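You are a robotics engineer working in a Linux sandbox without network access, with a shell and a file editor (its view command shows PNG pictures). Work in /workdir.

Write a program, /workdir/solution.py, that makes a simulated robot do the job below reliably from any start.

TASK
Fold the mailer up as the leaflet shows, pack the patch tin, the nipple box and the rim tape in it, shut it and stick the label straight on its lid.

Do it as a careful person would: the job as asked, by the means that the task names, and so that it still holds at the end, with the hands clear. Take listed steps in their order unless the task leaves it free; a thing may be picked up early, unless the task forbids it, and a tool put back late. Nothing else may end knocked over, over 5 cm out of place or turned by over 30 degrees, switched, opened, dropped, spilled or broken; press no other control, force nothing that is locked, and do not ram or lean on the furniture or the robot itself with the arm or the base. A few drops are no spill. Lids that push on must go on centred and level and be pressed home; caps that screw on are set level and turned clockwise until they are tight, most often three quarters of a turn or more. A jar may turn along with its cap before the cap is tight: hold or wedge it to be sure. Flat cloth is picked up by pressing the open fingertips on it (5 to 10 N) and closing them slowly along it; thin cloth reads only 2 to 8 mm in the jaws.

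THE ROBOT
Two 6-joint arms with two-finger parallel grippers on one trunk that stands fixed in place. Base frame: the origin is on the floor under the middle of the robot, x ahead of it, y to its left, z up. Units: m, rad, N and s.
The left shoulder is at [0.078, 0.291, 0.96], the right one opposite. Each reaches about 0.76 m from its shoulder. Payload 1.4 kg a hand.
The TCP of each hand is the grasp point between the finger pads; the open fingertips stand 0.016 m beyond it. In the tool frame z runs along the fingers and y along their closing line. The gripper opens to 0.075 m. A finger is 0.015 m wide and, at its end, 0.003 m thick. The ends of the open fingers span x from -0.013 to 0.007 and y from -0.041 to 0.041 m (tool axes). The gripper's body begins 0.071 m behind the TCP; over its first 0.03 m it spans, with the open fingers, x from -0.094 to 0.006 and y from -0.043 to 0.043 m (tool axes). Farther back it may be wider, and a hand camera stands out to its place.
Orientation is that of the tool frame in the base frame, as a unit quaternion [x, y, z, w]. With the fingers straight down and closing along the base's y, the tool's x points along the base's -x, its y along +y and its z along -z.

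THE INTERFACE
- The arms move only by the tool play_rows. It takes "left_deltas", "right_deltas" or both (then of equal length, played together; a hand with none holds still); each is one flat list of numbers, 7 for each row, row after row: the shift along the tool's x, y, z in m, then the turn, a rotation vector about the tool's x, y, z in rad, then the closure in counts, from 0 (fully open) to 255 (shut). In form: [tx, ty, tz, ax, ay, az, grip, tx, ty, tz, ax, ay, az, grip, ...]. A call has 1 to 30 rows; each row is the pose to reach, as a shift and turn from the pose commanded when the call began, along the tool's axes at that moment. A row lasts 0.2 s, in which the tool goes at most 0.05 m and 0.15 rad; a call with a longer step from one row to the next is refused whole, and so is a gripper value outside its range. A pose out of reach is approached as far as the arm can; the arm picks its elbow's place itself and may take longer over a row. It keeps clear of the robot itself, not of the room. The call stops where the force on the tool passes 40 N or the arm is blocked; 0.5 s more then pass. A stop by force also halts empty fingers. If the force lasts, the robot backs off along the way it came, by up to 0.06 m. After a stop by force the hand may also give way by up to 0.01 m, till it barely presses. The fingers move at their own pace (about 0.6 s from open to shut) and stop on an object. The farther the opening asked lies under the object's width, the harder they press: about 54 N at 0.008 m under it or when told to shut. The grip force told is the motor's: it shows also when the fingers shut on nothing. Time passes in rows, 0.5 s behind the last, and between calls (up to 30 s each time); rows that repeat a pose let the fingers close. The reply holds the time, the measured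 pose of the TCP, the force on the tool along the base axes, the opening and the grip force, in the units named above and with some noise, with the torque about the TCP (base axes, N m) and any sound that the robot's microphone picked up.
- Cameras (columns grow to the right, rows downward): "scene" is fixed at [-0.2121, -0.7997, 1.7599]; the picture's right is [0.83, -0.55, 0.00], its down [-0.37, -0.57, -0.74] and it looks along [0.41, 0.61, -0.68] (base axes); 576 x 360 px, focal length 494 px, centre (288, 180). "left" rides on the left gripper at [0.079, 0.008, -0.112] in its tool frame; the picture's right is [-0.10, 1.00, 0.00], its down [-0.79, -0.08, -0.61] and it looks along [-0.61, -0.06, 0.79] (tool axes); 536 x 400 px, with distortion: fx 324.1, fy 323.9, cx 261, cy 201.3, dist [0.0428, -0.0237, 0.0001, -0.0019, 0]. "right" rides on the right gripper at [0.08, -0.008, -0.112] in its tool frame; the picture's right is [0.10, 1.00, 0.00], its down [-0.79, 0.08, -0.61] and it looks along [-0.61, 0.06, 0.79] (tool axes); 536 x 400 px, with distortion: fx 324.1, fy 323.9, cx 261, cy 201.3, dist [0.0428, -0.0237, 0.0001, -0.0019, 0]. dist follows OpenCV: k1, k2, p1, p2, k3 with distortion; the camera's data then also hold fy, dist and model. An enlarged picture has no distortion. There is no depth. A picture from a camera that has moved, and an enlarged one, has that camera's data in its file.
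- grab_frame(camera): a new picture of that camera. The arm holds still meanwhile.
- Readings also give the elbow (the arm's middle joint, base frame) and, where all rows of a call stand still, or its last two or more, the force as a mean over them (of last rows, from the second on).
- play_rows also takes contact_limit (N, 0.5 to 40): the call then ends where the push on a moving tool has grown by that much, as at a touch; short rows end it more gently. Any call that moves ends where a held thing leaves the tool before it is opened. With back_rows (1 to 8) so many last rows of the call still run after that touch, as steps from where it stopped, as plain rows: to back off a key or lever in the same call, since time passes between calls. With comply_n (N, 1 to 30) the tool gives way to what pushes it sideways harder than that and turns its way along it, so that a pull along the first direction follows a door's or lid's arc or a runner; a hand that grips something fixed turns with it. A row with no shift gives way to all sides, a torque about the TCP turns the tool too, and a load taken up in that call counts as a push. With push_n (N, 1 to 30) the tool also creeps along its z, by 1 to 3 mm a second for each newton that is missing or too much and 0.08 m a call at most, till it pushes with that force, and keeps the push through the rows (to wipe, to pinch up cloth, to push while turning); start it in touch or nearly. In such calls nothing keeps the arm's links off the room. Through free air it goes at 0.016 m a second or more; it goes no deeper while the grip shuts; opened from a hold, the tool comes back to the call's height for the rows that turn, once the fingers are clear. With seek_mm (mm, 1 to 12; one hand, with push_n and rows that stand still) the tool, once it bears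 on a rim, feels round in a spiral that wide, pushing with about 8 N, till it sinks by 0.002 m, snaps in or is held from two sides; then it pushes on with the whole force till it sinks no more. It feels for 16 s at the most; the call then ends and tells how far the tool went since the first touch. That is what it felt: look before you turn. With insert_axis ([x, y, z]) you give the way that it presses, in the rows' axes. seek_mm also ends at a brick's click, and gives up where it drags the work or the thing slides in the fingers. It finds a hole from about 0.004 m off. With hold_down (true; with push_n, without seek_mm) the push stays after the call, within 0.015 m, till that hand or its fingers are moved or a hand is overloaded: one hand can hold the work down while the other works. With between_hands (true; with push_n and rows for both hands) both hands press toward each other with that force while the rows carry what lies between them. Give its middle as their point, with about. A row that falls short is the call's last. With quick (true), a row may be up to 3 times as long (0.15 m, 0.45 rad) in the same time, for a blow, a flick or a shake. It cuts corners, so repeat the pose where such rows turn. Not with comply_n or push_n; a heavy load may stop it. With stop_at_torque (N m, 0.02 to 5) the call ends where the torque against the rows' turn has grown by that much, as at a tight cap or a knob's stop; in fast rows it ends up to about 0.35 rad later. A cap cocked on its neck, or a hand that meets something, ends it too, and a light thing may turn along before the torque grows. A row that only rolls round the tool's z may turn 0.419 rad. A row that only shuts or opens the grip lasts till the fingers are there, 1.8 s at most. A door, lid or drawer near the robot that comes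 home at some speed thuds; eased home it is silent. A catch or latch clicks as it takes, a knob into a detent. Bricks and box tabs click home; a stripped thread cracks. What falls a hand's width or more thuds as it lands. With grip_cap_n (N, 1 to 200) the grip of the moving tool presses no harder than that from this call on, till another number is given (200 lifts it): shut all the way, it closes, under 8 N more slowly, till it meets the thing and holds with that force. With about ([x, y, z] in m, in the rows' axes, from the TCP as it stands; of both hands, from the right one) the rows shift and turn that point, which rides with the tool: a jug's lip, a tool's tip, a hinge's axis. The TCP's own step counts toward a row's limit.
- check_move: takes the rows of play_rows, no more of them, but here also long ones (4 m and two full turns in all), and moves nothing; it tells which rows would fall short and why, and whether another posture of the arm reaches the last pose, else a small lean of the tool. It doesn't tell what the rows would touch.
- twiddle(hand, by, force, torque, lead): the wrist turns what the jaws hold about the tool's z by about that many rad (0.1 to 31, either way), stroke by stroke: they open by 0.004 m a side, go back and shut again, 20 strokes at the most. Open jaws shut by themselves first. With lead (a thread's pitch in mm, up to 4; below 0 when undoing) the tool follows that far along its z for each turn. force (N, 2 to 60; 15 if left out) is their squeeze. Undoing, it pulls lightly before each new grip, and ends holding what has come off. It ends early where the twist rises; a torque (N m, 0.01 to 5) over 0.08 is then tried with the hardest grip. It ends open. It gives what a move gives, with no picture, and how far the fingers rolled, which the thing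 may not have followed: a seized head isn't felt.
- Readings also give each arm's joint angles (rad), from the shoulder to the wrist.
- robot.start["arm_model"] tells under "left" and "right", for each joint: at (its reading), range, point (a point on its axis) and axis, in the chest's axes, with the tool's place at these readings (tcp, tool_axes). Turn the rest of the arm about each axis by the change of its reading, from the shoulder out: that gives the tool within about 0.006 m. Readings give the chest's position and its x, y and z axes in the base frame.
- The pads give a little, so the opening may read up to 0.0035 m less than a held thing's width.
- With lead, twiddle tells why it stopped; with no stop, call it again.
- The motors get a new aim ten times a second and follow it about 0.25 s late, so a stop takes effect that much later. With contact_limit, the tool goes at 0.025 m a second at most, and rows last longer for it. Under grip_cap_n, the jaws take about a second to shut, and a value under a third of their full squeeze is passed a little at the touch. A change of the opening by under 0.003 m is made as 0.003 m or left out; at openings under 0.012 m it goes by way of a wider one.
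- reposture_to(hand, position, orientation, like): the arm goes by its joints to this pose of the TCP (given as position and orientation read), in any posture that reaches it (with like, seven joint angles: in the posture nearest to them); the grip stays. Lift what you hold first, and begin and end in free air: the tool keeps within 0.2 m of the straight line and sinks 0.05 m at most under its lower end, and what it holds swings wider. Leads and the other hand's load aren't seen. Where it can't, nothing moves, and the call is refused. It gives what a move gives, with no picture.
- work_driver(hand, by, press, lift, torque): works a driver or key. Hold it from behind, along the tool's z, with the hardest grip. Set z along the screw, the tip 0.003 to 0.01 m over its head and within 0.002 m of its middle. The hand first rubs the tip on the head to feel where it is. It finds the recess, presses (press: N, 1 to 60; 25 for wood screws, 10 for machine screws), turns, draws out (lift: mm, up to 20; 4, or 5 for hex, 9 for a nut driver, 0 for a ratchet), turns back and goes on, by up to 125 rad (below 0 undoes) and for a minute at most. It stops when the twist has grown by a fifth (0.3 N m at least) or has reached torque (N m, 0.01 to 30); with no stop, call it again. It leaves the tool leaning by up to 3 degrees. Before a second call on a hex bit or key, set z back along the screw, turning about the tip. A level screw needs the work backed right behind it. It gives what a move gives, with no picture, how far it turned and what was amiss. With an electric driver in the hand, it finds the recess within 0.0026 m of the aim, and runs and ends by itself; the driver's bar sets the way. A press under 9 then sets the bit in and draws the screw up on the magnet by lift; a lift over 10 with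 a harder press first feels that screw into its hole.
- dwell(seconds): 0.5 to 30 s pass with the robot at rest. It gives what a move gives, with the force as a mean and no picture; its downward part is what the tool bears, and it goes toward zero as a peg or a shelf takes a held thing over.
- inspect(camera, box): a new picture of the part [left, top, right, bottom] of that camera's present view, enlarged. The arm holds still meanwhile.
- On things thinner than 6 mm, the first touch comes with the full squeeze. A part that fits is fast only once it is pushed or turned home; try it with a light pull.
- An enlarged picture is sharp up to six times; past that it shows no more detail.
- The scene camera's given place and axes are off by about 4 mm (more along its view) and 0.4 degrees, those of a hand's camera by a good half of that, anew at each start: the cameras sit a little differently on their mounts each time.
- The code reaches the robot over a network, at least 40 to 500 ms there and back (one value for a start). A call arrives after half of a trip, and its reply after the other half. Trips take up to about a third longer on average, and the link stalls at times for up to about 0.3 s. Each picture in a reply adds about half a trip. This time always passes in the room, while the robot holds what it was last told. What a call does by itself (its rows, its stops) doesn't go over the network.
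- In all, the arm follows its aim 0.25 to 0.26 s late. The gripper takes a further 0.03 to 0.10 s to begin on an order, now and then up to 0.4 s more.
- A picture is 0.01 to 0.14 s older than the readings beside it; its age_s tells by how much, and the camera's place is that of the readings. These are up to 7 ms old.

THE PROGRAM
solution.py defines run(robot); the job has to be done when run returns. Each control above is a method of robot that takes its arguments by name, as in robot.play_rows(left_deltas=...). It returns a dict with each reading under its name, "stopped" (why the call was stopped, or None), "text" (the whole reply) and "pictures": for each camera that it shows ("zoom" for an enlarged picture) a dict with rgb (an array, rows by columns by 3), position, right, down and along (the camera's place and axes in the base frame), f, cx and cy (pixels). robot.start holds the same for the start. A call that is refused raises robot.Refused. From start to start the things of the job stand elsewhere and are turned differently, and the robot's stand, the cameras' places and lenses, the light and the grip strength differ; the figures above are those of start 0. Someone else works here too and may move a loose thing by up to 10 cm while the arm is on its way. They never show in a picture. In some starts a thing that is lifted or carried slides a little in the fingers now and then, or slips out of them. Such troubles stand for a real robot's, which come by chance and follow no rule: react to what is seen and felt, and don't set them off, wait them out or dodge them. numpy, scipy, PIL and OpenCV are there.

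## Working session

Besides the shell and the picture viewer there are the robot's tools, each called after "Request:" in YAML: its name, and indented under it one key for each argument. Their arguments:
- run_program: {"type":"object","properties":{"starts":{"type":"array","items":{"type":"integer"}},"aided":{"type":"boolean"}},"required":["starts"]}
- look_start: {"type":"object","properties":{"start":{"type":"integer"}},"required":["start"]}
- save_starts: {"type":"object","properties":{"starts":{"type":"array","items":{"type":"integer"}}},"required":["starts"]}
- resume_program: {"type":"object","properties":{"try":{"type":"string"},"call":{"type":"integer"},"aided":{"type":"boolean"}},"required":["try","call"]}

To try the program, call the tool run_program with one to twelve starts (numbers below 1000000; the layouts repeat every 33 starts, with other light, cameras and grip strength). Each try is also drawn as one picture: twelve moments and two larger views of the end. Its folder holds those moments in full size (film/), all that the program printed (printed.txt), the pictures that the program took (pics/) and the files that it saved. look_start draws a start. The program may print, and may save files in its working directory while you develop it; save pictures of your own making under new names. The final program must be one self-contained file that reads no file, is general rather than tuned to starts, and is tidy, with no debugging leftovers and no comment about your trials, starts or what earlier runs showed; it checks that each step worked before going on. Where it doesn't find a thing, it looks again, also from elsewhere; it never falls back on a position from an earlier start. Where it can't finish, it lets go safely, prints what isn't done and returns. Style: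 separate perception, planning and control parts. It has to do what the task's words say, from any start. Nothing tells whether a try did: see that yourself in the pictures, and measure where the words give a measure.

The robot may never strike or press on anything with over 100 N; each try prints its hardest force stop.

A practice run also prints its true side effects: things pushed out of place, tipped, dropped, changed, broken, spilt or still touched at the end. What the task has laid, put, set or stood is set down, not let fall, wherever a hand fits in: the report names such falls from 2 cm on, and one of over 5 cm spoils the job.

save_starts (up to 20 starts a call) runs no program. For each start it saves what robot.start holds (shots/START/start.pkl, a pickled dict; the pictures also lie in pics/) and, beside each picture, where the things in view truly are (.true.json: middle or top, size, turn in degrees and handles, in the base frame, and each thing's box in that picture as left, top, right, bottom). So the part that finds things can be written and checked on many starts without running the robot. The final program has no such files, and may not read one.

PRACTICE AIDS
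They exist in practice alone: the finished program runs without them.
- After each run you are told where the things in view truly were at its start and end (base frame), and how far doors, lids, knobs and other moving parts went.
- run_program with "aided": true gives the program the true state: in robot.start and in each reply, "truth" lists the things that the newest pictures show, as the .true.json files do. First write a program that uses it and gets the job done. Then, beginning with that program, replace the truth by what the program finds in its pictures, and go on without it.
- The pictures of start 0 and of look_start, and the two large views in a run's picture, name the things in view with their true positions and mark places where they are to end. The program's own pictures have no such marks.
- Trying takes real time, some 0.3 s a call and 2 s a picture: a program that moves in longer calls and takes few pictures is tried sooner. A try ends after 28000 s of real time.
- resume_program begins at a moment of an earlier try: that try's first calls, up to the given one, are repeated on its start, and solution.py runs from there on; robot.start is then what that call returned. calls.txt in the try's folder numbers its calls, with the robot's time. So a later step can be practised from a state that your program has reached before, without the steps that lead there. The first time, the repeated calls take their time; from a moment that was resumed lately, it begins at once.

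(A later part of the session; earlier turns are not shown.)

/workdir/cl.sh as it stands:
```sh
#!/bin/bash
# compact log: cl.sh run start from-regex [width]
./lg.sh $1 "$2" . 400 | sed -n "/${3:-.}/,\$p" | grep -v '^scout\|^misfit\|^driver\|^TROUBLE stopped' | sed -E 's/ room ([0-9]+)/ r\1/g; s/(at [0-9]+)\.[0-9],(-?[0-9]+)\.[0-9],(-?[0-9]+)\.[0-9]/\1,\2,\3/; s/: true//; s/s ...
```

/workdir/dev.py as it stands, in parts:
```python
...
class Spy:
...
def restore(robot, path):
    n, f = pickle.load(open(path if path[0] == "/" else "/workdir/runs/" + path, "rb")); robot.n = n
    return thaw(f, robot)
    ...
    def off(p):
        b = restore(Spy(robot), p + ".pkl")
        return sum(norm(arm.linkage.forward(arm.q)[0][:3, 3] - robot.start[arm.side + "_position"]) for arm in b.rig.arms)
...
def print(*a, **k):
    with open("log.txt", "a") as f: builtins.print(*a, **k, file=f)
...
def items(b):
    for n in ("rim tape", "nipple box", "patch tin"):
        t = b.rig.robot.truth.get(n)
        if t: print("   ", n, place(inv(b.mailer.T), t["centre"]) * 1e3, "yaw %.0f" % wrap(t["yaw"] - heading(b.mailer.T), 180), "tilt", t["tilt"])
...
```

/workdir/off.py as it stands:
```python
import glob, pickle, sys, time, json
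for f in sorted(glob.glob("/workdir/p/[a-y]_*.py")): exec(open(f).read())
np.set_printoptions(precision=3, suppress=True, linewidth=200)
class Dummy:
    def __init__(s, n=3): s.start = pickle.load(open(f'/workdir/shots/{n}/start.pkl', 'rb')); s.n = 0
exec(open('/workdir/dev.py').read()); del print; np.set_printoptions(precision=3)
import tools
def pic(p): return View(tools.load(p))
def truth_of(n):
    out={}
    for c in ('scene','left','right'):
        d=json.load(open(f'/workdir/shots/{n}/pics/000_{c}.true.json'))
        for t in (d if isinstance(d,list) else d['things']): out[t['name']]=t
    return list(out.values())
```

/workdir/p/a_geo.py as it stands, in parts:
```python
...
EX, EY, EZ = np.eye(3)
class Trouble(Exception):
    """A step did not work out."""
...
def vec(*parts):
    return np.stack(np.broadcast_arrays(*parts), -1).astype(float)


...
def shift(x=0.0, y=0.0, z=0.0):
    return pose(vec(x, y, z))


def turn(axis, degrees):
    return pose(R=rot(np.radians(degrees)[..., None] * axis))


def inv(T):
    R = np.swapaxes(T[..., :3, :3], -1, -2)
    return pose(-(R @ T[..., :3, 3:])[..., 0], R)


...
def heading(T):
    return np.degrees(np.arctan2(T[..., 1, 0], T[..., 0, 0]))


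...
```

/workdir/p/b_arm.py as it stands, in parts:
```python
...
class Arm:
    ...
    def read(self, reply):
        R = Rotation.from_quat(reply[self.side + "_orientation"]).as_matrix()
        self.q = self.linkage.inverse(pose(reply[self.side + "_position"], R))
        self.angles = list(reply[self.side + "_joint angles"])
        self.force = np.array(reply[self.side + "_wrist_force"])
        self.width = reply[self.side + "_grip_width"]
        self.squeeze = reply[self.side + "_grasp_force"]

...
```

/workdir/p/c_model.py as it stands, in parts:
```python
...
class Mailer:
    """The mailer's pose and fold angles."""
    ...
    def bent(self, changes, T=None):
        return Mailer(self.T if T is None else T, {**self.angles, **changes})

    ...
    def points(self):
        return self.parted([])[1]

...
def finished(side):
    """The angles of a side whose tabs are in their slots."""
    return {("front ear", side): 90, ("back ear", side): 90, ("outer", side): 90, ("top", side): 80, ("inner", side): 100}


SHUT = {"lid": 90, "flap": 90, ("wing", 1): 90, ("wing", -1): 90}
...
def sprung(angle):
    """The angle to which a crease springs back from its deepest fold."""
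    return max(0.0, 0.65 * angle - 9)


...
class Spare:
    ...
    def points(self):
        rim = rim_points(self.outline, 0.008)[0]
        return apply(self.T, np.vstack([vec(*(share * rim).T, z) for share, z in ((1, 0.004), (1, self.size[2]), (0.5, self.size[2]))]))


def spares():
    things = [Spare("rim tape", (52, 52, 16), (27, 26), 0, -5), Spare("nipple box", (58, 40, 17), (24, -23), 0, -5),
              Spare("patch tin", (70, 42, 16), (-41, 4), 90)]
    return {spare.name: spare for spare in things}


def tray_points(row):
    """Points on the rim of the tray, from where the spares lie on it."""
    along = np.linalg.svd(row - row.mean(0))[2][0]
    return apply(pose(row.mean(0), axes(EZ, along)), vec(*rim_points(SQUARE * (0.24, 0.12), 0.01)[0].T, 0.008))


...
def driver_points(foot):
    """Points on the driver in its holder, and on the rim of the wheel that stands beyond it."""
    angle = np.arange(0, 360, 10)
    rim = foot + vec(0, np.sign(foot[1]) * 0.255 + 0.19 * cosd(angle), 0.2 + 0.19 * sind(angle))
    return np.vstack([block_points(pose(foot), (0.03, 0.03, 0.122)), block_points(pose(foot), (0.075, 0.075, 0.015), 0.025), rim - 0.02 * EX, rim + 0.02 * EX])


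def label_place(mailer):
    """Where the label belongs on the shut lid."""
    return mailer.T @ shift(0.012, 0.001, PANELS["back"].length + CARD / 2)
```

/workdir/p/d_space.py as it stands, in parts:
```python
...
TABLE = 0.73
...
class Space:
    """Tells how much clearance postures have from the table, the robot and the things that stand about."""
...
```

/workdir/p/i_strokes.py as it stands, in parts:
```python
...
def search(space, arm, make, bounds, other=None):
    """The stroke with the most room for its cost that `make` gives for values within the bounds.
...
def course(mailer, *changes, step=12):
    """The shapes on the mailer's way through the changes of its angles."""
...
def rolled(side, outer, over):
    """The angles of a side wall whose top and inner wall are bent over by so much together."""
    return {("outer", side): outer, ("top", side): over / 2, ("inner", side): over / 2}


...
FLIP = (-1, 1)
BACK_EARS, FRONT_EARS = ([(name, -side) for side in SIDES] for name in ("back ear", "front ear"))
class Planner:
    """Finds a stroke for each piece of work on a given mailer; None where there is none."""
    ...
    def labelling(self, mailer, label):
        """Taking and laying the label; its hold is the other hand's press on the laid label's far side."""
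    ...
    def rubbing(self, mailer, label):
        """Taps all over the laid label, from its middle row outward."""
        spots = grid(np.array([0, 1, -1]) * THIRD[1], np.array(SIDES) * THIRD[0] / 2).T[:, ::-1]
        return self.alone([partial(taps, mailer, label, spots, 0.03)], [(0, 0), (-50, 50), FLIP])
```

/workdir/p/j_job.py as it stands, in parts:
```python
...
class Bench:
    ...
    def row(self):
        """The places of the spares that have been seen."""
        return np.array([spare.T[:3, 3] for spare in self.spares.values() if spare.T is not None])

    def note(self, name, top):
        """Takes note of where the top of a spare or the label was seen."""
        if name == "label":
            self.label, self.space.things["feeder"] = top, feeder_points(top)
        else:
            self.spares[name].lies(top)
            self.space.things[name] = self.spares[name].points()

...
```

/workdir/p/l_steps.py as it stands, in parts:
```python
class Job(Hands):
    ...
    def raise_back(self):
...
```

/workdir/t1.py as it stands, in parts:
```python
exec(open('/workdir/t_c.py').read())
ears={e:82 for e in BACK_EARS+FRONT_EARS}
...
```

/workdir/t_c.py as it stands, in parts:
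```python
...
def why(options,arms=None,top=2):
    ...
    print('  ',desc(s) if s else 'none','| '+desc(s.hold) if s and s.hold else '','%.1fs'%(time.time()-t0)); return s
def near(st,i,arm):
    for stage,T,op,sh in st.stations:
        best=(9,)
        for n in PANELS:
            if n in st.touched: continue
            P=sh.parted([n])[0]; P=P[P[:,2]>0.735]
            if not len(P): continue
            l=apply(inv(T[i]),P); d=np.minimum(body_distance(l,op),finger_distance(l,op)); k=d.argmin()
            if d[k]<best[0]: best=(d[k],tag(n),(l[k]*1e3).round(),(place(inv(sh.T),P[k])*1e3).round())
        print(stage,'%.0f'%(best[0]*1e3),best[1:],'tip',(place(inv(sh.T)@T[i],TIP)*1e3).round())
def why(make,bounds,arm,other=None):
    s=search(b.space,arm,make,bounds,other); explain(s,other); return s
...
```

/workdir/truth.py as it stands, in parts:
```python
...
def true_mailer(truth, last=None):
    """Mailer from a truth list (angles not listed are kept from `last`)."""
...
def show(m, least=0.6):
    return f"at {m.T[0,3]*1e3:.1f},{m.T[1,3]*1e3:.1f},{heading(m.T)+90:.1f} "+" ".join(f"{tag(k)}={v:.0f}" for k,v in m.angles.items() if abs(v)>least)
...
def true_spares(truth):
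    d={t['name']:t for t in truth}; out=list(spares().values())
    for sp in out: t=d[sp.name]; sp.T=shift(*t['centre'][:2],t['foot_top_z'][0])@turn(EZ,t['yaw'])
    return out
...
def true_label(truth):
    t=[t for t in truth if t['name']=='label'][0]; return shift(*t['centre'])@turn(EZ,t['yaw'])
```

```bash
cd /workdir && cat p/f_things.py p/g_eyes.py truth.py lg.sh; python3 - <<'E'
exec(open('off.py').read())
for t in truth_of(22): print({k:v for k,v in t.items() if k in('name','centre','yaw','size','foot_top_z')}) if 'now' not in t else None
E
```

```text
# ---------------------------------------------------------------- perception: the other things

LIGHT, YELLOW, GREEN, BLUE = np.array([(1, 1, 1), (1.5, 1.5, -3), (-1.5, 3, -1.5), (-3, 0, 3)]) / 3


class Pattern:
    """How a thing's flat top looks. Each mark is an outline (mm), a colour that is stronger within it than around it,
    and the contrast at which it counts in full. `period` is the turn after which the pattern looks the same."""

    def __init__(self, height, marks, period=360, where=None):
        rims = [rim_points(outline * MM, np.clip(cv2.arcLength(outline.astype(np.float32), True) / 22, 6, 12) * MM) for outline, _, _ in marks]
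        points, ways = (np.vstack(part) for part in zip(*rims))
        kept = where(points) if where else slice(None)
        self.marks = np.repeat(np.eye(len(marks)), [len(rim[0]) for rim in rims], 0)[kept]
        self.colours = self.marks @ [colour / contrast for _, colour, contrast in marks]
        self.points, self.outward = vec(*points[kept].T, 0), vec(ways[kept, 1], -ways[kept, 0], 0)
        self.height, self.period, self.radius = height, period, norm(self.points).max()

    def score(self, views, T, width=0.0012):
        """How well the views bear the pattern out at each pose, 1 at best. Colours are taken `width` either side of the lines."""
        total, count = np.zeros((2, len(T), self.marks.shape[1]))
        pairs = np.vstack([self.points - width * self.outward, self.points + width * self.outward])
        for view in views:
            distance = np.median(norm(T[:, :3, 3] - view.T[:3, 3]))
            soft = cv2.GaussianBlur(view.rgb.astype(np.float32), (0, 0), max(0.5, 0.45 * width * view.f[0] / distance))
            near = np.flatnonzero((np.abs(view.project(T[:, :3, 3]) - view.size / 2) < 0.6 * view.size).all(1))
            for part in np.array_split(near, len(near) // 4000 + 1):
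                pixels = view.project(apply(T[part], pairs)).reshape(len(part), 2, len(self.points), 2)
                (within, beyond), seen = np.moveaxis(sample(soft, pixels), 1, 0), view.shows(pixels).all(1)
                contrast = dot(within - beyond, self.colours) / ((within + beyond) @ LIGHT + 30)
                total[part] += (np.tanh(contrast) * seen) @ self.marks
                count[part] += seen @ self.marks
        scores = total / np.maximum(count, 0.75 * self.marks.sum(0))
        return (scores.mean(1) + scores.min(1)) / 2

    def find(self, views, places, like=None):
        """The pattern's likeliest level pose at or near these points, which lie up to a quarter of its radius apart, and its score.
        `like` is a pose that is known to be turned about the same way."""
        step = self.radius / 4
        turns = np.arange(0, max(self.period, 1), 20.0) if like is None else heading(like) + np.array([-20, 0, 20])
        T = (pose(places)[:, None] @ turn(EZ, turns)).reshape(-1, 4, 4)
        for kept in (40, 12, 4, 1, 1):
            T = T[np.argsort(-self.score(views, T, np.clip(0.6 * step, 0.0012, 0.009)))[:kept]]
            step /= 2.2
            x, y, angle = grid(*[np.arange(-2, 3) * step] * 2, np.degrees(np.arange(-2, 3) * step / self.radius) if self.period else [0])
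            T = (T[:, None] @ shift(x, y) @ turn(EZ, angle)).reshape(-1, 4, 4)
        scores = self.score(views, T)
        return T[scores.argmax()], scores.max()

    def area(self, middle, span):
        """Places for `find` within a span (in x and y) of a point."""
        step = self.radius / 4
        return vec(*middle[:2], self.height) + grid(*[np.arange(-int(half / step), int(half / step) + 1) * step for half in np.broadcast_to(span, 2)], [0]).T


CIRCLE = vec(cosd(np.arange(0, 360, 20)), sind(np.arange(0, 360, 20))) / 2
PRINT, BARCODE = SQUARE * (49, 15) + (0, 7.5), SQUARE * (67, 18) + (0, -24)
SURE = 0.48


def laid_label(height, raised):
    """The label on the tan lid at this height; without its front row and one side, if that side's corner is raised."""
    flat = (lambda P: (raised * P[:, 0] < THIRD[0] / 2) & (P[:, 1] > -THIRD[1] / 2 - 0.003)) if raised else None
    return Pattern(height, [(SQUARE * LABEL / MM, LIGHT, 0.15), (SQUARE * LABEL / MM, BLUE, 0.12)], where=flat)


PATTERNS = {
    "rim tape": Pattern(TABLE + 0.02, [(CIRCLE * 52.6, YELLOW, 0.25), (CIRCLE * 32, -YELLOW, 0.25)], 0),
    "nipple box": Pattern(TABLE + 0.021, [(SQUARE * (58, 40), LIGHT, 0.15), (PRINT, -LIGHT, 0.15), (PRINT, BLUE, 0.06)]),
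    "patch tin": Pattern(TABLE + 0.02, [(SQUARE * (70, 42), GREEN, 0.15), (SQUARE * (55, 16) + (0, 7.5), LIGHT, 0.15)]),
    "label": Pattern(TABLE + 0.075, [(SQUARE * LABEL / MM, LIGHT, 0.2), (BARCODE, -LIGHT, 0.08)])}


def find_driver(views):
    """The foot of the blue driver that stands upright on the bench, or None if no view shows it."""
    feet = grid(np.arange(0.2, 0.7, 0.004), np.arange(-0.75, 0.75, 0.004), [TABLE]).T
    handle, votes = feet[:, None] + np.linspace(0.075, 0.115, 5)[:, None] * EZ, 0
    for view in views:
        pixels = view.project(handle)
        red, green, blue = np.moveaxis(sample(cv2.GaussianBlur(view.rgb.astype(np.float32), (0, 0), 1.5), pixels), -1, 0)
        votes = votes + (np.clip((blue - (red + green) / 2) / (blue + 20) / 0.15 - 1, -0.3, 1) * view.shows(pixels)).mean(1)
    best = (votes > 0.9 * votes.max()) & (norm(feet - feet[votes.argmax()]) < 0.04)
    print("driver", feet[best].mean(0) * 1000, votes.max())  # dev
    return feet[best].mean(0) if votes.max() > 0.45 else None

class Eyes:
    """Takes pictures and gives each its camera's true pose and a mask of the arms."""

    def __init__(self, rig):
        self.rig = rig
        self.wide = View(rig.robot.start["pictures"]["scene"])
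        self.scene_error = np.eye(4)
        self.scene_doubt = np.r_[0.004, 0.004, 0.008, [0.007] * 3]
        for arm in rig.arms:
            view = View(rig.robot.start["pictures"].get(arm.side) or self.grab(arm.side))
            arm.mount = inv(arm.linkage.forward(arm.q)[0]) @ view.T

    def grab(self, camera):
        return self.rig.robot.grab_frame(camera=camera)["pictures"][camera]

    def zoom(self, camera, pixels, size):
        """An enlarged picture of the part around these pixels."""
        low, high = pixels.min(0), pixels.max(0)
        half = size * np.clip(((high - low) / size).max() / 2, 0.085, 0.5)
        middle = np.clip((low + high) / 2, half, size - half)
        box = [int(round(value)) for value in (*(middle - half), *(middle + half))]
        return self.rig.robot.inspect(camera=camera, box=box)["pictures"]["zoom"]

    def scene(self, points=None, spare=0.02):
        """The scene camera's picture, enlarged round the points if there are any."""
        if points is None:
            view = View(self.grab("scene"))
        else:
            around = (points[:, None] + spare * np.vstack([np.eye(3), -np.eye(3)])).reshape(-1, 3)
            view = View(self.zoom("scene", self.wide.project(around, self.scene_error @ self.wide.T), self.wide.size))
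        view.T, view.doubt = self.scene_error @ view.T, self.scene_doubt
        for arm in self.rig.arms:
            view.hide(arm_parts(arm, arm.q, arm.width), 0.008)
        return view

    def correct_scene(self, view, error):
        """Takes note of by how much the scene camera was off in this view."""
        self.scene_error = view.T @ twist(error) @ inv(view.T) @ self.scene_error
        self.scene_doubt = np.full(6, 0.0003)

    def hand(self, arm):
        view, other = View(self.grab(arm.side)), self.rig.other(arm)
        view.q = arm.linkage.inverse(view.T @ inv(arm.mount))
        view.T = arm.camera(view.q)
        view.hide([apply(arm.true(view.q), part) for part in hand_parts(arm.width)[:5]])
        view.hide(arm_parts(other, other.q, other.width), 0.008)
        return view

FLAT={'mailer':{'centre':(0,0)},'front wall':{'centre':(0,-92.9),'pivot':(0,-56.5)},'back wall':{'centre':(0,92.9),'pivot':(0,56.5)},'lid':{'centre':(0,183.8),'pivot':(0,129.2)}}
for sd_,sg in (('left',-1),('right',1)):
    for n_,d_ in {'front ear':{'centre':(110.1,-91.7),'pivot':(84.8,-93.8)},'back ear':{'centre':(110.1,91.7),'pivot':(84.8,93.8)},'outer wall':{'centre':(125.05,0),'pivot':(88.3,0)},'wall top':{'centre':(164.7,0),'pivot':(161.3,0)},'inner wall':{'centre':(204.15,0),'pivot':(168,0)}}.items():
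        FLAT[sd_+' '+n_]={k:(sg*v[0],v[1]) for k,v in d_.items()}
def crease_of(name):
    n=name.replace('mailer ',''); side={'left':-1,'right':1}.get(n.split()[0])
    if side: n=n.split(' ',1)[1]
    n={'front wall':'front','back wall':'back','outer wall':'outer','wall top':'top','inner wall':'inner','lid wing':'wing','tuck flap':'flap','lid flap':'flap'}.get(n,n)
    return (n,side) if side else n
def true_mailer(truth, last=None):
    """Mailer from a truth list (angles not listed are kept from `last`)."""
    ang=dict(last.angles) if last else dict.fromkeys(CREASES,0.0)
    for t in truth:
        if 'now' in t and t['name'].startswith('mailer'): ang[crease_of(t['name'])]=t['now']
    fr=Mailer(np.eye(4),ang).frames(); A,B=[],[]
    for t in truth:
        n=t['name'].replace('mailer ','')
        for k,v in FLAT.get(n,{}).items():
            c='base' if n=='mailer' else crease_of(t['name'])
            if k in t and (k=='pivot' or all(abs(ang[x])<3 for x in lineage(c))):
                A.append(place(fr[c]@inv(PANELS[c].flat),vec(*v,0)*MM)[:2]); B.append(t[k][:2])
    if len(A)<3:
        t=[t for t in truth if t['name']=='mailer']
        return Mailer(shift(*t[0]['centre'][:2],0.7315)@turn(EZ,t[0]['yaw']) if t else last.T,ang)
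    A,B=np.array(A),np.array(B); a,b=A-A.mean(0),B-B.mean(0)
    th=np.degrees(np.arctan2((a[:,0]*b[:,1]-a[:,1]*b[:,0]).sum(),(a*b).sum())); R=turn(EZ,th)
    return Mailer(shift(*(B.mean(0)-R[:2,:2]@A.mean(0)),0.7315)@R,ang)
def tag(name): return str(name) if not isinstance(name,tuple) else ''.join(w[0] for w in name[0].split())+'_LR'[(name[1]>0)+1]
def show(m, least=0.6):
    return f"at {m.T[0,3]*1e3:.1f},{m.T[1,3]*1e3:.1f},{heading(m.T)+90:.1f} "+" ".join(f"{tag(k)}={v:.0f}" for k,v in m.angles.items() if abs(v)>least)
def draw(view, m, T=None, scale=1):
    im=cv2.resize(view.rgb[:,:,::-1],None,fx=scale,fy=scale,interpolation=cv2.INTER_CUBIC); e=Edges(m,view,view.T if T is None else T)
    h=cv2.resize(view.hidden,None,fx=scale,fy=scale,interpolation=cv2.INTER_NEAREST)>0; im[h]=(im[h]*0.7+[70,0,0]).astype(np.uint8)
    miss,w=e.match(view,np.maximum(1.5*e.scale,1.5))
    for p,ww,c in zip(e.pixels,w,e.cut): cv2.circle(im,tuple(((p+.5)*scale*4-2).astype(int)),4,(0,0,255) if ww==0 else (0,255,0) if c else (255,255,0),-1,cv2.LINE_AA,2)
    return im
def true_things(truth):
    """Poses (on the table) of tray and feeder from a truth list."""
    d={t['name']:t for t in truth}; out={}
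    P=np.array([d[n]['centre'][:2] for n in ('patch tin','nipple box','rim tape')]); ax=np.linalg.svd(P-P.mean(0))[2][0]
    out['tray']=shift(*P.mean(0),0.73)@turn(EZ,np.degrees(np.arctan2(ax[1],ax[0])))
    if 'label' in d: out['feeder']=shift(*d['label']['centre'][:2],0.73)@turn(EZ,d['label']['yaw'])@shift(0,0.037,0)
    return out
def true_points(truth):
    t=true_things(truth); out={'tray':block_points(t['tray'],(0.24,0.12,0.02))}
    if 'feeder' in t: out['feeder']=np.vstack([block_points(t['feeder'],(0.12,0.118,0.075)),block_points(t['feeder']@shift(0,-0.037,0.074),(0.1,0.092,0.001))])
    return out

def true_spares(truth):
    d={t['name']:t for t in truth}; out=list(spares().values())
    for sp in out: t=d[sp.name]; sp.T=shift(*t['centre'][:2],t['foot_top_z'][0])@turn(EZ,t['yaw'])
    return out
def tray_rim(truth):
    return apply(true_things(truth)['tray'],vec(*rim_points(np.array([(1,1),(-1,1),(-1,-1),(1,-1)])*[0.12,0.06],0.01)[0].T,0.012))
def true_label(truth):
    t=[t for t in truth if t['name']=='label'][0]; return shift(*t['centre'])@turn(EZ,t['yaw'])
#!/bin/bash
# lg.sh run start [filter]
for s in $2; do echo "== $1 start $s"; grep -v '^  File\|^    \|^Traceback\|^$' runs/$1_start$s/log.txt | grep -E "${3:-.}" | sed 's/; the commanded pose is now.*//; s/(the readings are from after.*//' | cut -c1-${4:-170}; done
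{'name': 'mailer', 'centre': [0.444, -0.044, 0.731], 'size': [0.176, 0.113, 0.003], 'yaw': -70.0, 'foot_top_z': [0.73, 0.733]}
{'name': 'patch tin', 'centre': [0.609, -0.508, 0.742], 'size': [0.07, 0.042, 0.016], 'yaw': -132.0, 'foot_top_z': [0.734, 0.75]}
{'name': 'mailer inside', 'size': [0.132, 0.086], 'yaw': -70.0}
{'name': 'nipple box', 'centre': [0.557, -0.458, 0.742], 'size': [0.058, 0.04, 0.017], 'yaw': -141.0, 'foot_top_z': [0.734, 0.751]}
{'name': 'rim tape', 'centre': [0.508, -0.402, 0.742], 'size': [0.052, 0.052, 0.016], 'yaw': -136.0, 'foot_top_z': [0.734, 0.75]}
{'name': 'label', 'centre': [0.405, 0.267, 0.805], 'size': [0.1, 0.092, 0.0], 'yaw': -53.0, 'foot_top_z': [0.804, 0.806]}
{'name': 'label feeder', 'centre': [0.434, 0.289, 0.767], 'size': [0.12, 0.118, 0.075], 'yaw': -53.0, 'foot_top_z': [0.73, 0.805]}
```

```bash
cd /workdir && cat > t_all.py <<'E'
import os; os.environ['OMP_NUM_THREADS']=os.environ['OPENBLAS_NUM_THREADS']='1'
exec(open('/workdir/off.py').read())
import re as _re
def driver_of(n):
    for f in sorted(glob.glob(f'/workdir/runs/*_start*/log.txt'))[::-1]:
        if int(f.split('_start')[1].split('/')[0])%33==n:
            m=_re.search(r'^driver \[\s*(\S+)\s+(\S+)',open(f).read(),_re.M)
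            if m: return vec(float(m[1])/1e3,float(m[2])/1e3,TABLE)
class Fake(Job):
    out=[]
    def say(s,what,st): s.out.append('%s%s:%.0f%s'%(what,st.arm.side[0].upper(),st.room*1e3,'/%.0f'%(st.hold.room*1e3) if st.hold else '')+(' [%.0fs]'%(time.process_time()-s.t0) if time.process_time()-s.t0>8 else '')); s.t0=time.process_time()
    def look(s,*a): pass
    def rest_both(s,*a,**k): pass
    def let_go(s): pass
    def attempt(s,work): work(); return ""
    def locate(s,name,last):
        if name!='label': s.spares[name].T=last; s.space.things[name]=s.spares[name].points()
    def moved(s,st): s.mailer=s.mailer.bent({},st.shapes[-1].T); s.say('>(%.0f,%.0f,%.0f)'%(*s.mailer.T[:2,3]*1e3,heading(s.mailer.T)+90),st)
    def shove(s,st): s.moved(st)
    def pinch(s,st,m): s.mailer=s.mailer.bent({st.panel:25 if st.panel=='front' else 21}); s.say('p',st)
    def sweep(s,st,*a): s.mailer=s.mailer.bent({st.panel:87 if st.panel=='front' else 84}); s.say(tag(st.panel),st)
    def lead(s,st,linger,*a):
        if not linger: return s.moved(st)
        s.mailer=st.shapes[-1]; s.say(tag(st.panel),st)
    def roll(s,st):
        side=st.panel[1]
        if 'home' in st.stages: s.rig.clicks=2; s.mailer=s.mailer.bent(finished(side))
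        else: s.mailer=s.mailer.bent(rolled(side,44,30))
        s.say(('roll' if 'home' in st.stages else 'lift')+'(%s)'%tag(st.hold.panel),st)
    def crimp(s,st): s.mailer=s.mailer.bent({st.panel:87}); s.say('crimp',st)
    def tuck(s,st): s.mailer=s.mailer.bent(SHUT); s.say('tuck',st)
    def transfer(s,st,spare): s.say(spare.name.split()[1],st); return st['set'][0]@inv(st['pick'][0])@spare.T
    def stick_label(s):
        st=s.planner.labelling(s.mailer,s.label)
        if not st: raise Trouble('no label way')
        s.say('label',st); s.say('rub',s.planner.rubbing(s.mailer,label_place(s.mailer)))
def fake(n):
    b=restore(Dummy(),"093_start22/s31.pkl"); b.__class__=Fake; b.out=[]; b.t0=time.process_time(); tr=truth_of(n)
    b.rig.wait=lambda s: None
    b.space=Space(TABLE); b.planner=Planner(b.space,b.rig.arms); b.firm={}; b.mailer=true_mailer(tr); b.mailer=Mailer(b.mailer.T)
    b.space.front=b.mailer.points()[:,0].min(); b.spares={s.name:s for s in true_spares(tr)}
    for s in b.spares.values(): b.note(s.name,s.top)
    b.note('label',true_label(tr)); b.space.things['tray']=tray_points(b.row())
    d=driver_of(n)
    if d is not None: b.space.things['driver']=driver_points(d)
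    return b
NAMES=["raise_front", "raise_back", "turn_ears_in", "raise_sides", "roll_sides", "pack", "crease_lid", "shut", "stick_label"]
if __name__=='__main__':
    for n in map(int,sys.argv[1:]):
        b=fake(n); t0=time.process_time()
        try:
            for name in NAMES: getattr(b,name)()
        except Trouble as e: b.out.append('FAIL %s %s'%(name,e))
        print(n,'%.0fs'%(time.process_time()-t0),' '.join(b.out),flush=True)
E
(timeout 560 python3 t_all.py 22 2 15 19 > v/o1.txt 2>&1 &) ; timeout 560 python3 t_all.py 0 1 3 4 > v/o2.txt 2>&1; sleep 5; cat v/o1.txt v/o2.txt
```

```text
Traceback (most recent call last):
  File "/workdir/t_all.py", line 52, in <module>
    for name in NAMES: getattr(b,name)()
                       ~~~~~~~~~~~~~~~^^
  File "<string>", line 72, in pack
  File "<string>", line 20, in until
  File "<string>", line 77, in packed
  File "<string>", line 145, in items
AttributeError: 'Dummy' object has no attribute 'truth'
```

```bash
cd /workdir && pkill -f t_all.py; sed -i 's/^import re as _re/import re as _re\nitems=lambda b: None/' t_all.py && (timeout 560 python3 t_all.py 22 2 15 19 > v/o1.txt 2>&1 & timeout 560 python3 t_all.py 0 1 3 4 > v/o2.txt 2>&1; wait); cat v/o1.txt v/o2.txt
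```

```text
22 103s pL:14 frontR:17/19 >(345,-50,-8)L:17 [9s] pR:16 beRR:6 beRR:14 beLL:8/21 beRR:9/16 feLL:7/17 feRR:8/17 lift(front)R:8/16 >(380,-140,8)L:36 [31s] lift(front)L:15/16 roll(beL)R:12/14 roll(oR)L:16/4 tapeR:11 boxR:8 tinR:11 wRR:12/12 crimpR:14/17 wLL:25/7 crimpL:22/10 >(385,-150,0)L:23 [28s] flapL:17/7 tuckR:13 labelR:8/15 rubR:39
2 175s pR:5 frontL:16/16 >(330,30,0)L:41 pR:16 beRR:9 beRR:13 FAIL raise_back there is no place on the table where the hands reach the work
15 162s pR:16 frontL:21/17 >(330,10,0)L:36 pR:16 beRR:9 beRR:13 FAIL raise_back there is no place on the table where the hands reach the work
0 113s pL:16 frontR:16/16 >(330,70,4)L:27 pL:12 beLL:6 beLL:16 beLL:5/17 >(355,20,-16)L:24 [10s] beRR:6/19 feLL:10/16 feRR:6/16 >(365,40,-4)L:19 [9s] lift(front)R:16/16 >(365,0,-8)L:34 [10s] lift(front)L:16/16 roll(beL)R:8/9 roll(oR)L:16/6 tapeR:10 boxR:8 >(345,30,-4)L:32 tinR:9 wRR:18/13 crimpR:17/16 wLL:31/7 crimpL:27/12 >(385,-130,-4)L:25 [38s] flapL:17/7 tuckR:12 labelL:9/16 rubR:39
1 101s pL:8 frontL:16/16 >(300,30,-4)L:18 [8s] pL:8 beLL:6 beLL:15 beLL:8/9 >(370,100,-4)L:17 [10s] beRR:10/16 feLL:10/17 feRR:5/22 lift(front)R:16/16 >(380,0,0)L:40 [10s] lift(front)L:17/16 roll(beL)R:12/14 roll(oR)L:16/10 tapeR:11 boxR:8 tinR:11 wRR:27/13 crimpR:16/16 wLL:25/7 crimpL:16/16 >(400,-130,8)L:17 [40s] flapL:16/7 tuckR:13 labelL:6/19 rubR:39
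3 240s pL:12 frontR:18/16 >(330,30,0)L:29 pL:16 beLL:6 beLL:13 >(330,-50,-12)L:18 [142s] beRR:5 beRR:9 beLL:11/18 beRR:8/20 feLL:7/23 >(370,20,0)L:34 [11s] feRR:8/17 lift(front)R:16/16 >(380,-40,0)L:17 [10s] lift(front)L:16/16 roll(beL)R:12/14 roll(oR)L:16/8 tapeR:11 boxR:8 tinR:10 wRR:36/12 crimpR:19/16 wLL:26/7 crimpL:17/12 >(385,-150,0)L:18 [27s] flapL:19/5 tuckR:13 labelL:6/17 rubR:39
4 96s pR:10 frontL:16/18 >(330,70,8)L:41 [9s] pL:7 beLL:6 beLL:12 beLL:7/18 >(400,40,-4)L:23 [9s] beRR:5/17 feLL:9/21 feRR:7/27 lift(front)R:10/16 lift(front)L:8/16 roll(beL)R:12/14 roll(oR)L:16/10 tapeR:9 boxR:8 tinR:10 wRR:31/12 crimpR:16/16 wLL:23/7 crimpL:18/14 >(400,-110,12)L:17 [42s] flapL:23/4 tuckR:12 labelL:6/18 rubR:39
```

```bash
cd /workdir && for s in 2 13 12 5 9 15 16 17 18 19 20 22; do echo "-- $s"; ./cl.sh 093 $s 'raise_back' 110 | sed '/turn_ears_in/,$d' | grep -v "^==\|pinched" | grep "^lead\|^\[" | sed -E 's/^\[[0-9]+\] t=[0-9]+ s[0-9]+://; s/front=[0-9]+//' | tail -5; done
```

```text
-- 2
 at 332,48,-2  back=40 feR=-22 beR=31 feL=-21 0.82 
lead left front [0.408,12,0.425] r44 at 330,30,4 
 at 331,30,3  back=40 feR=-21 beR=30 feL=-22 0.83 
lead right beR [0.293,-44,-0.376] r7 
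 at 329,35,4  back=84 feR=-21 feL=-21 0.79 
-- 13
 at 344,38,-1  back=40 feR=-11 beR=32 feL=-12 0.76 
lead left front [0.524,7,0.24] r40 at 345,30,4 
 at 346,30,3  back=40 feR=-11 beR=32 feL=-15 0.78 
lead right beR [0.379,-44,-0.48] r9 
 at 344,32,3  back=83 feR=-10 feL=-12 beL=-10 0.75 
-- 12
 at 331,34,3  feR=-24 feL=-24 beL=20 0.85 WRONG 
lead left beL [0.679,17,-0.65] r6 
 at 336,24,5  back=36 lid=3 feR=-24 feL=-24 beL=29 0.78 WRONG 
lead left beL [0.79,45,0.517] r5 
 at 335,25,5  back=83 feR=-24 feL=-24 0.77 WRONG 
-- 5
 at 329,28,7  back=40 feR=-24 feL=-24 beL=22 0.77 
lead left front [0.707,-18,0.787] r20 
 at 329,31,-11  back=38 feR=-24 feL=-24 beL=22 0.83 
lead left beL [0.697,41,0.229] r7 
 at 328,32,-13  back=84 feR=-24 beR=-10 feL=-24 0.77 
-- 9
 at 334,36,-2  back=37 feR=-24 beR=27 feL=-24 0.74 
lead right beR [0.298,-47,-0.421] r4 
 at 329,35,0  back=56 feR=-24 feL=-24 0.78 WRONG 
lead right beR [0.373,-54,-0.264] r14 
 at 324,34,2  back=85 feR=-24 feL=-24 0.74 WRONG 
-- 15
 at 317,12,3  back=35 flap=-3 feR=-24 beR=27 feL=-24 0.81 
lead right beR [0.408,-27,0.639] r10 
 at 315,18,2  back=40 feR=-24 beR=29 feL=-24 0.78 
lead right beR [0.306,-47,-0.864] r9 
 at 313,19,2  back=83 feR=-24 feL=-24 0.73 
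-- 16
 at 334,29,4  back=41 flap=-3 feR=-22 feL=-20 beL=22 0.85 
lead left front [0.466,-4,0.482] r28 at 330,50,-8 
 at 329,49,-7  back=39 flap=-3 feR=-19 feL=-19 beL=22 0.82 
lead left beL [0.668,43,0.709] r8 
 at 330,51,-8  back=84 feR=-19 feL=-18 0.78 
-- 17
 at 332,-24,3  back=32 flap=-4 feR=-24 feL=-24 beL=27 0.85 
lead left beL [0.687,25,-0.01] r9 
 at 326,-29,2  back=40 feR=-24 feL=-24 beL=30 0.83 
lead left beL [0.731,53,0.712] r11 
 at 327,-34,2  back=83 feR=-23 beR=-10 feL=-24 0.82 
-- 18
 at 330,58,2  back=41 feR=-13 beR=31 feL=-18 0.81 
lead left front [0.217,24,0.492] r17 at 330,50,8 
 at 331,53,8  back=40 feR=-13 beR=32 feL=-16 0.80 
lead right beR [0.356,-42,-1] r6 
 at 328,53,8  back=84 feR=-12 feL=-15 0.75 
-- 19
 at 333,17,1  back=37 feR=-24 feL=-21 beL=26 0.80 
lead left beL [0.653,27,-0.181] r8 
 at 332,8,3  back=42 feR=-19 feL=-21 beL=28 0.82 
lead left beL [0.753,51,0.551] r14 
 at 332,6,3  back=84 feR=-19 feL=-21 0.82 
-- 20
 at 330,36,-1  back=41 feR=-24 beR=31 feL=-20 0.83 WRONG feL=-35 feR=-35
lead left front [0.42,15,0.569] r44 at 330,30,0 
 at 330,29,0  back=42 flap=3 feR=-24 beR=29 feL=-20 0.83 WRONG feR=-35 feL=-35 
lead right beR [0.378,-51,-0.487] r12 
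 at 331,30,0  back=84 feR=-24 feL=-20 0.80 WRONG feR=-35 feL=-35
-- 22
 at 351,-39,-6  back=37 flap=-4 feR=-24 beR=26 feL=-24 0.80 
lead right beR [0.407,-27,0.24] r8 
 at 350,-30,-8  back=43 feR=-24 beR=27 feL=-24 0.80 
lead right beR [0.272,-50,-0.357] r12 
 at 352,-28,-8  back=84 feR=-24 feL=-24 beL=-10 0.83 
```

```bash
cd /workdir && cat > t_x.py <<'E'
__name__='x'; exec(open('/workdir/t_all.py').read())
src=open('/workdir/t_c.py').read(); exec(src[src.rindex('def why(make'):]); exec(src[src.index('def say('):src.index('def near(')])
def M(x,y,yaw,ang={}): return Mailer(shift(x,y,0.7315)@turn(EZ,yaw-90.)).bent(ang)
def use(n):
    global b,L,R,PL
    b=fake(n); L,R=b.rig.arms; PL=b.planner; return b
E
python3 - <<'E'
exec(open('t_x.py').read()); use(2)
for pos in ((0.33,0.03,0),(0.31,0.0,-8)):
  for back,e in ((47,55),(47,35),(42,29),(67,0),(62,8)):
    for ear,arm in ((('back ear',1),R),):
        m=M(*pos,{'front':87,'back':back,ear:e}); print(pos,back,e)
        for ahead in {-min(20,e),0}:
            top=148; sh=course(m.bent({ear:e+ahead}),{"back": 95, ear: 5}, {"back": top, ear: 50 - 0.47 * top})
            why(partial(turnings,m,ear,ahead,sh,course(sh[-1],{"back": sprung(top) - 3, ear: 0})),[(0,1),(-100,100),FLIP],arm)
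E
```

```text
(0.33, 0.03, 0) 47 55
    right beR [0.396, -25, 0.105] room -0 cost 0.000 ['wR@there9 -0', 'own@there8 1', 'feR@back13 14', 'back@over1 28']
    right beR [0.405, -25, 0.572] room 0 cost 0.000 ['own@there7 0', 'wR@there8 0', 'feR@back12 14', 'back@over1 25']
(0.33, 0.03, 0) 47 35
    right beR [0.38, -25, 0.167] room 0 cost 0.000 ['own@there7 0', 'wR@there8 0', 'feR@back12 14', 'back@over1 28']
    right beR [0.326, -67, -0.944] room 2 cost 0.000 ['joint5@over1 2', 'own@over1 2', 'joint3@in0 2', 'flap@back12 4']
(0.33, 0.03, 0) 42 29
    right beR [0.384, -25, 0.81] room -0 cost 0.000 ['wR@there9 -0', 'own@there8 1', 'feR@back13 14', 'back@back14 27']
    right beR [0.29, -49, -0.673] room 14 cost 0.000 ['joint5@there5 14', 'own@there5 14', 'joint3@in0 14', 'back@over1 15']
(0.33, 0.03, 0) 67 0
    right beR [0.32, -53, -0.654] room 16 cost 0.000 ['joint5@there5 16', 'own@there5 16', 'wR@back17 17', 'back@there4 22']
(0.33, 0.03, 0) 62 8
    right beR [0.354, -52, -0.45] room 18 cost 0.000 ['joint5@there5 18', 'own@there5 18', 'wR@over1 19', 'back@back12 23']
    right beR [0.359, -48, -0.454] room 16 cost 0.000 ['joint5@over1 16', 'own@over1 16', 'back@back14 23', 'wR@back17 24']
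(0.31, 0.0, -8) 47 55
    right beR [0.35, -23, 0.838] room 0 cost 0.000 ['wR@there9 0', 'own@there8 0', 'joint2@there11 18', 'back@over1 25']
    right beR [0.411, -25, 0.34] room 0 cost 0.000 ['wR@there8 0', 'own@there7 0', 'joint2@there10 18', 'back@over1 25']
(0.31, 0.0, -8) 47 35
    right beR [0.386, -25, 0.265] room 0 cost 0.000 ['wR@there8 0', 'own@there7 0', 'joint2@there10 18', 'back@over1 28']
    right beR [0.378, -23, 0.991] room -1 cost 0.000 ['own@there7 -1', 'wR@over1 -0', 'joint2@there10 18', 'back@over1 22']
(0.31, 0.0, -8) 42 29
    right beR [0.381, -25, 0.375] room 0 cost 0.000 ['wR@there9 0', 'own@there8 0', 'joint2@there11 18', 'back@there3 28']
    right beR [0.416, -48, -0.154] room 4 cost 0.000 ['own@back13 4', 'joint5@there6 11', 'joint3@back13 14', 'wR@back19 19']
(0.31, 0.0, -8) 67 0
    right beR [0.391, -43, -0.233] room 2 cost 0.000 ['own@back11 2', 'joint5@there5 12', 'joint3@back11 20', 'back@back13 24']
(0.31, 0.0, -8) 62 8
    right beR [0.421, -47, -0.137] room 2 cost 0.000 ['own@there2 2', 'joint5@there5 12', 'joint3@back11 14', 'wR@over1 19']
    right beR [0.443, -45, -0.621] room 5 cost 0.000 ['own@back11 5', 'joint5@there3 10', 'joint3@back11 18', 'wR@there6 22']
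```

```bash
cd /workdir && python3 - <<'E'
exec(open('t_x.py').read()); use(2)
b.mailer=M(0.33,0.03,0,{'front':87,('back ear',1):21})
Fake.relocate=lambda s,*a: (print('reloc',show(s.mailer)),1/0)
try: b.raise_back()
except ZeroDivisionError: pass
print(b.out,show(b.mailer))
for ear in BACK_EARS: say(PL.back_raise,b.mailer,ear)
E
```

```text
reloc at 330.0,30.0,0.0 front=87 back=42 beR=55
['beRR:9', 'beRR:13'] at 330.0,30.0,0.0 front=87 back=42 beR=55
   none  0.3s
   none  2.2s
```

```bash
cd /workdir && sed -i "s/        s.mailer=st.shapes\[-1\]; s.say(tag(st.panel),st)/        s.mailer=st.shapes[-1]; s.mailer=s.mailer.bent({st.panel:min(29,s.mailer[st.panel])} if 'ear' in kind(st.panel) else {}); s.say(tag(st.panel),st)/" t_all.py; (python3 t_all.py 2 15 19 3 5 6 7 8 9 10 11 12 13 14 > v/o1.txt 2>&1 &); (python3 t_all.py 16 17 18 20 21 23 24 25 26 27 28 29 30 31 32 > v/o2.txt 2>&1 &); for f in runs/089_start* runs/093_start*; do if grep -q '^peel' $f/log.txt; then echo "-- $f"; sed -n '/== stick_label/,$p' $f/log.txt | grep -E '^peel|^laid|^label|true label|TROUBLE' | sed -E 's/ +/ /g; s/, /,/g' | cut -c1-150; fi; done
```

```text
-- runs/089_start1
peel left None [55,0.014,0.007,25,11,13,40,-0.143] room 6 | right lid [106,11,-0.724] room 16 
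 peeled true label [-331.1 93.8 129.5] yaw 7.0 53 [0.811,0.912]
 laid true label [14.4 -0.4 86.5] yaw -0.0 3 [0.802,0.833]
laid [-2.1 1.1 0. 0. 0. -0.4] 0.87
 released true label [10.3 -0.8 73.5] yaw -0.0 3 [0.802,0.808]
 end true label [12.6 -0.6 72.5] yaw -0.0 2 [0.802,0.806]
label [ 2.4 1.4 0. 0. 0. -0.9] 0.74
-- runs/089_start11
peel left None [59,0.012,0.007,25,17,18,15,-1] room 7 | right lid [118,0.021,-0.533] room 20 
 peeled true label [-472.3 -71.3 128.5] yaw -11.3 53 [0.81,0.911]
 laid true label [ 7. -4.8 84.5] yaw 0.7 7 [0.804,0.828]
laid [14.2 10.4 0. 0. 0. 0. ] 0.83
 laid true label [ -7.9 -14.9 84.5] yaw 0.7 8 [0.804,0.829]
laid [15.3 10.6 0. 0. 0. -0.5] 0.78
 laid true label [-22.8 -26.1 84.5] yaw 0.7 8 [0.804,0.828]
laid [14.8 10.3 0. 0. 0. -0.3] 0.78
 laid true label [-37.7 -36.3 84.5] yaw 1.7 8 [0.803,0.828]
laid [14.8 10.3 0. 0. 0. -0.4] 0.77
 released true label [-74.4 -59.7 90.5] yaw 1.7 18 [0.803,0.841]
 end true label [-278.6 -116. 195.5] yaw -149.4 90 [0.859,0.994]
label [ 13.7 -37.9 0. 0. 0. 1.4] 0.28
-- runs/089_start3
peel left None [32,0.018,0.01,18,29,20,19,-0.309] room 7 | right lid [67,0.003,0.779] room 24 
TROUBLE the label has been moved
peel left None [24,0.019,0.009,20,25,20,24,-0.213] room 8 | right lid [60,0.003,0.14] room 24 
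TROUBLE the label has been moved
peel left None [35,0.015,0.008,14,28,18,20,-0.429] room 7 | right lid [73,0.046,0.279] room 25 
 peeled true label [-564.8 31.1 126.5] yaw -28.9 49 [0.812,0.905]
 laid true label [ 9.7 9.7 85.5] yaw 1.1 8 [0.804,0.83]
laid [-5.9 4.6 0. 0. 0. 0.8] 0.87
 laid true label [15.8 6.8 85.5] yaw 0.1 7 [0.805,0.83]
laid [0. 1.5 0. 0. 0. 0.6] 0.87
 released true label [14.8 6.8 76.5] yaw 0.1 10 [0.802,0.814]
 end true label [14.9 7.1 72.5] yaw -0.9 2 [0.802,0.806]
label [ 0.6 1.5 0. 0. 0. -0.9] 0.71
-- runs/089_start6
peel left None [46,0.014,0.008,27,10,15,21,-0.986] room 7 | right lid [55,-0.036,0.323] room 24 
 peeled true label [-452.4 15.5 129.5] yaw 5.9 54 [0.809,0.913]
 laid true label [ 8.3 3.6 84.5] yaw -1.1 8 [0.803,0.829]
laid [-5. 1.7 0. 0. 0. -0.9] 0.87
 released true label [ 4.3 3.3 72.5] yaw -2.1 2 [0.802,0.807]
 end true label [ 4. 2.9 72.5] yaw -2.3 2 [0.802,0.806]
label [-4.1 1.9 0. 0. 0. -1.7] 0.70
-- runs/089_start7
peel left None [20,0.015,0.007,11,33,28,30,-0.323] room 9 | right lid [50,0.032,0.597] room 24 
 peeled true label [-583.4 35.8 127.5] yaw -23.5 48 [0.815,0.904]
 laid true label [16.7 7.5 88.5] yaw -1.5 6 [0.803,0.837]
laid [-1.2 1.7 0. 0. 0. -1.3] 0.84
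 released true label [12.7 7.1 76.5] yaw -1.5 10 [0.802,0.814]
 end true label [12.5 8.2 72.5] yaw -2.5 2 [0.802,0.806]
label [-1.7 2.1 0. 0. 0. -2.1] 0.72
-- runs/093_start13
peel left None [43,0.013,0.008,34,0.925,15,32,-1] room 6 | right lid [52,-0.048,0.128] room 22 
 peeled true label [-485.5 24.6 126.5] yaw 7.7 54 [0.805,0.911]
 laid true label [ 7.5 7.8 87.5] yaw 1.7 8 [0.803,0.834]
laid [-1.1 2. 0. 0. 0. 0.9] 0.71
 released true label [ 3.5 7.4 77.5] yaw 1.7 11 [0.802,0.815]
 end true label [ 2.9 7.1 72.5] yaw 0.6 2 [0.802,0.806]
label [-1.1 2.3 0. 0. 0. 0.6] 0.79
-- runs/093_start16
peel left None [49,0.014,0.006,13,23,9,30,-0.322] room 7 | right lid [50,-0.013,0.282] room 24 
 peeled true label [-608.5 -31.3 129.5] yaw 5.9 48 [0.815,0.906]
 laid true label [16.8 0.1 85.5] yaw -1.1 10 [0.803,0.831]
laid [-5.5 2.8 0. 0. 0. -0.7] 0.85
 released true label [12.8 -0.1 74.5] yaw -1.1 3 [0.802,0.809]
 end true label [12.6 -0.4 72.5] yaw -1.1 2 [0.802,0.806]
label [-5.1 3.3 0. 0. 0. -1. ] 0.78
-- runs/093_start17
peel left None [43,0.013,0.009,32,10,17,21,-0.488] room 7 | right lid [56,0.001,0.088] room 23 
 peeled true label [-444. -110.7 132.5] yaw -13.3 56 [0.81,0.918]
 laid true label [ 5.7 2.3 85.5] yaw 0.7 8 [0.804,0.83]
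laid [-7.3 0. 0. 0. 0. 0.3] 0.74
 laid true label [13.7 1.8 86.5] yaw 0.7 8 [0.804,0.831]
laid [ 0.4 -0.7 0. 0. 0. 0.4] 0.76
 released true label [11.7 1.7 78.5] yaw -0.3 14 [0.802,0.818]
 end true label [10.5 0.9 72.5] yaw -0.4 2 [0.802,0.806]
label [ 0.5 -0.2 0. 0. 0. -0.7] 0.73
-- runs/093_start18
peel left None [51,0.012,0.006,16,21,15,24,-0.437] room 8 | right lid [50,-0.036,0.87] room 24 
 peeled true label [-533.3 22.4 127.5] yaw -7.5 49 [0.812,0.905]
 laid true label [ 5.8 6.9 83.5] yaw 1.5 3 [0.803,0.827]
laid [-3.1 4. 0. 0. 0. 0.7] 0.78
 laid true label [ 9.9 2.9 83.5] yaw 0.5 0 [0.804,0.826]
laid [ 3.6 -1.1 0. 0. 0. 0.5] 0.77
 released true label [ 7.9 1.9 73.5] yaw 0.5 2 [0.802,0.808]
 end true label [12.9 1. 72.5] yaw 1.2 2 [0.802,0.806]
label [ 7. -0.7 0. 0. 0. 0.9] 0.68
-- runs/093_start20
peel left None [59,0.012,0.007,19,18,0.486,40,-0.989] room 6 | right lid [52,-0.029,0.13] room 16 
 peeled true label [-404.5 58.2 127.5] yaw 20.7 50 [0.811,0.908]
 laid true label [ 9.1 9. 85.5] yaw 0.7 6 [0.802,0.831]
laid [-3.8 3.1 0. 0. 0. -0.5] 0.70
 laid true label [ 3.1 15.9 89.5] yaw 15.7 11 [0.807,0.835]
laid [ -0.8 -19.1 0. 0. 0. 13.3] 0.47
 laid true label [14.8 37.1 91.5] yaw 5.7 14 [0.805,0.841]
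laid [ 12. -13.3 0. 0. 0. 8.3] 0.40
 laid true label [ 8.7 49. 91.5] yaw -3.3 13 [0.806,0.839]
laid [-3.8 -4. 0. 0. 0. -2.4] 0.31
 released true label [ 7.7 46. 80.5] yaw -1.3 8 [0.803,0.82]
TROUBLE the mailer has been moved
 end true label [ 8.6 30.7 79.5] yaw -18.3 9 [0.801,0.82]
label [ -2.6 26.4 0. 0. 0. -18.5] 0.61
-- runs/093_start5
peel left None [54,0.013,0.009,28,19,10,35,-0.135] room 7 | right lid [51,0.023,0.204] room 17 
 peeled true label [-462.6 -79.9 128.5] yaw 20.0 55 [0.807,0.913]
 laid true label [18. 2.5 87.5] yaw 0.0 12 [0.803,0.835]
laid [-6.9 4.5 0. 0. 0. 0.3] 0.74
 laid true label [22.1 1.8 90.5] yaw 6.0 7 [0.807,0.838]
laid [5.5 5.5 0. 0. 0. 8.1] 0.64
 laid true label [15.3 -1.8 89.5] yaw -1.0 7 [0.805,0.836]
laid [-0.8 -6. 0. 0. 0. 2.2] 0.49
 laid true label [15.8 4.3 87.5] yaw -3.0 7 [0.804,0.835]
laid [ -3.6 -40.4 0. 0. 0. -3.1] 0.39
 released true label [10.9 2.8 79.5] yaw -6.0 2 [0.805,0.817]
TROUBLE the mailer has been moved
TROUBLE the mailer has been moved
TROUBLE the mailer has been moved
-- runs/093_start9
peel left None [52,0.012,0.007,25,12,20,15,-0.652] room 8 | right lid [115,0.004,-0.422] room 17 
 peeled true label [-476.3 -71.7 131.5] yaw -4.8 52 [0.813,0.913]
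 laid true label [ 9.6 1.9 85.5] yaw 1.2 6 [0.805,0.829]
laid [-6.5 1.6 0. 0. 0. 2.2] 0.65
 laid true label [15.7 1.3 85.5] yaw -0.8 7 [0.805,0.829]
laid [-1.2 1.1 0. 0. 0. -0. ] 0.64
 released true label [13.7 0.2 76.5] yaw -1.8 9 [0.802,0.814]
 end true label [13.7 -0.5 72.5] yaw -1.8 2 [0.802,0.806]
label [-0.9 1.4 0. 0. 0. -0.9] 0.76
```

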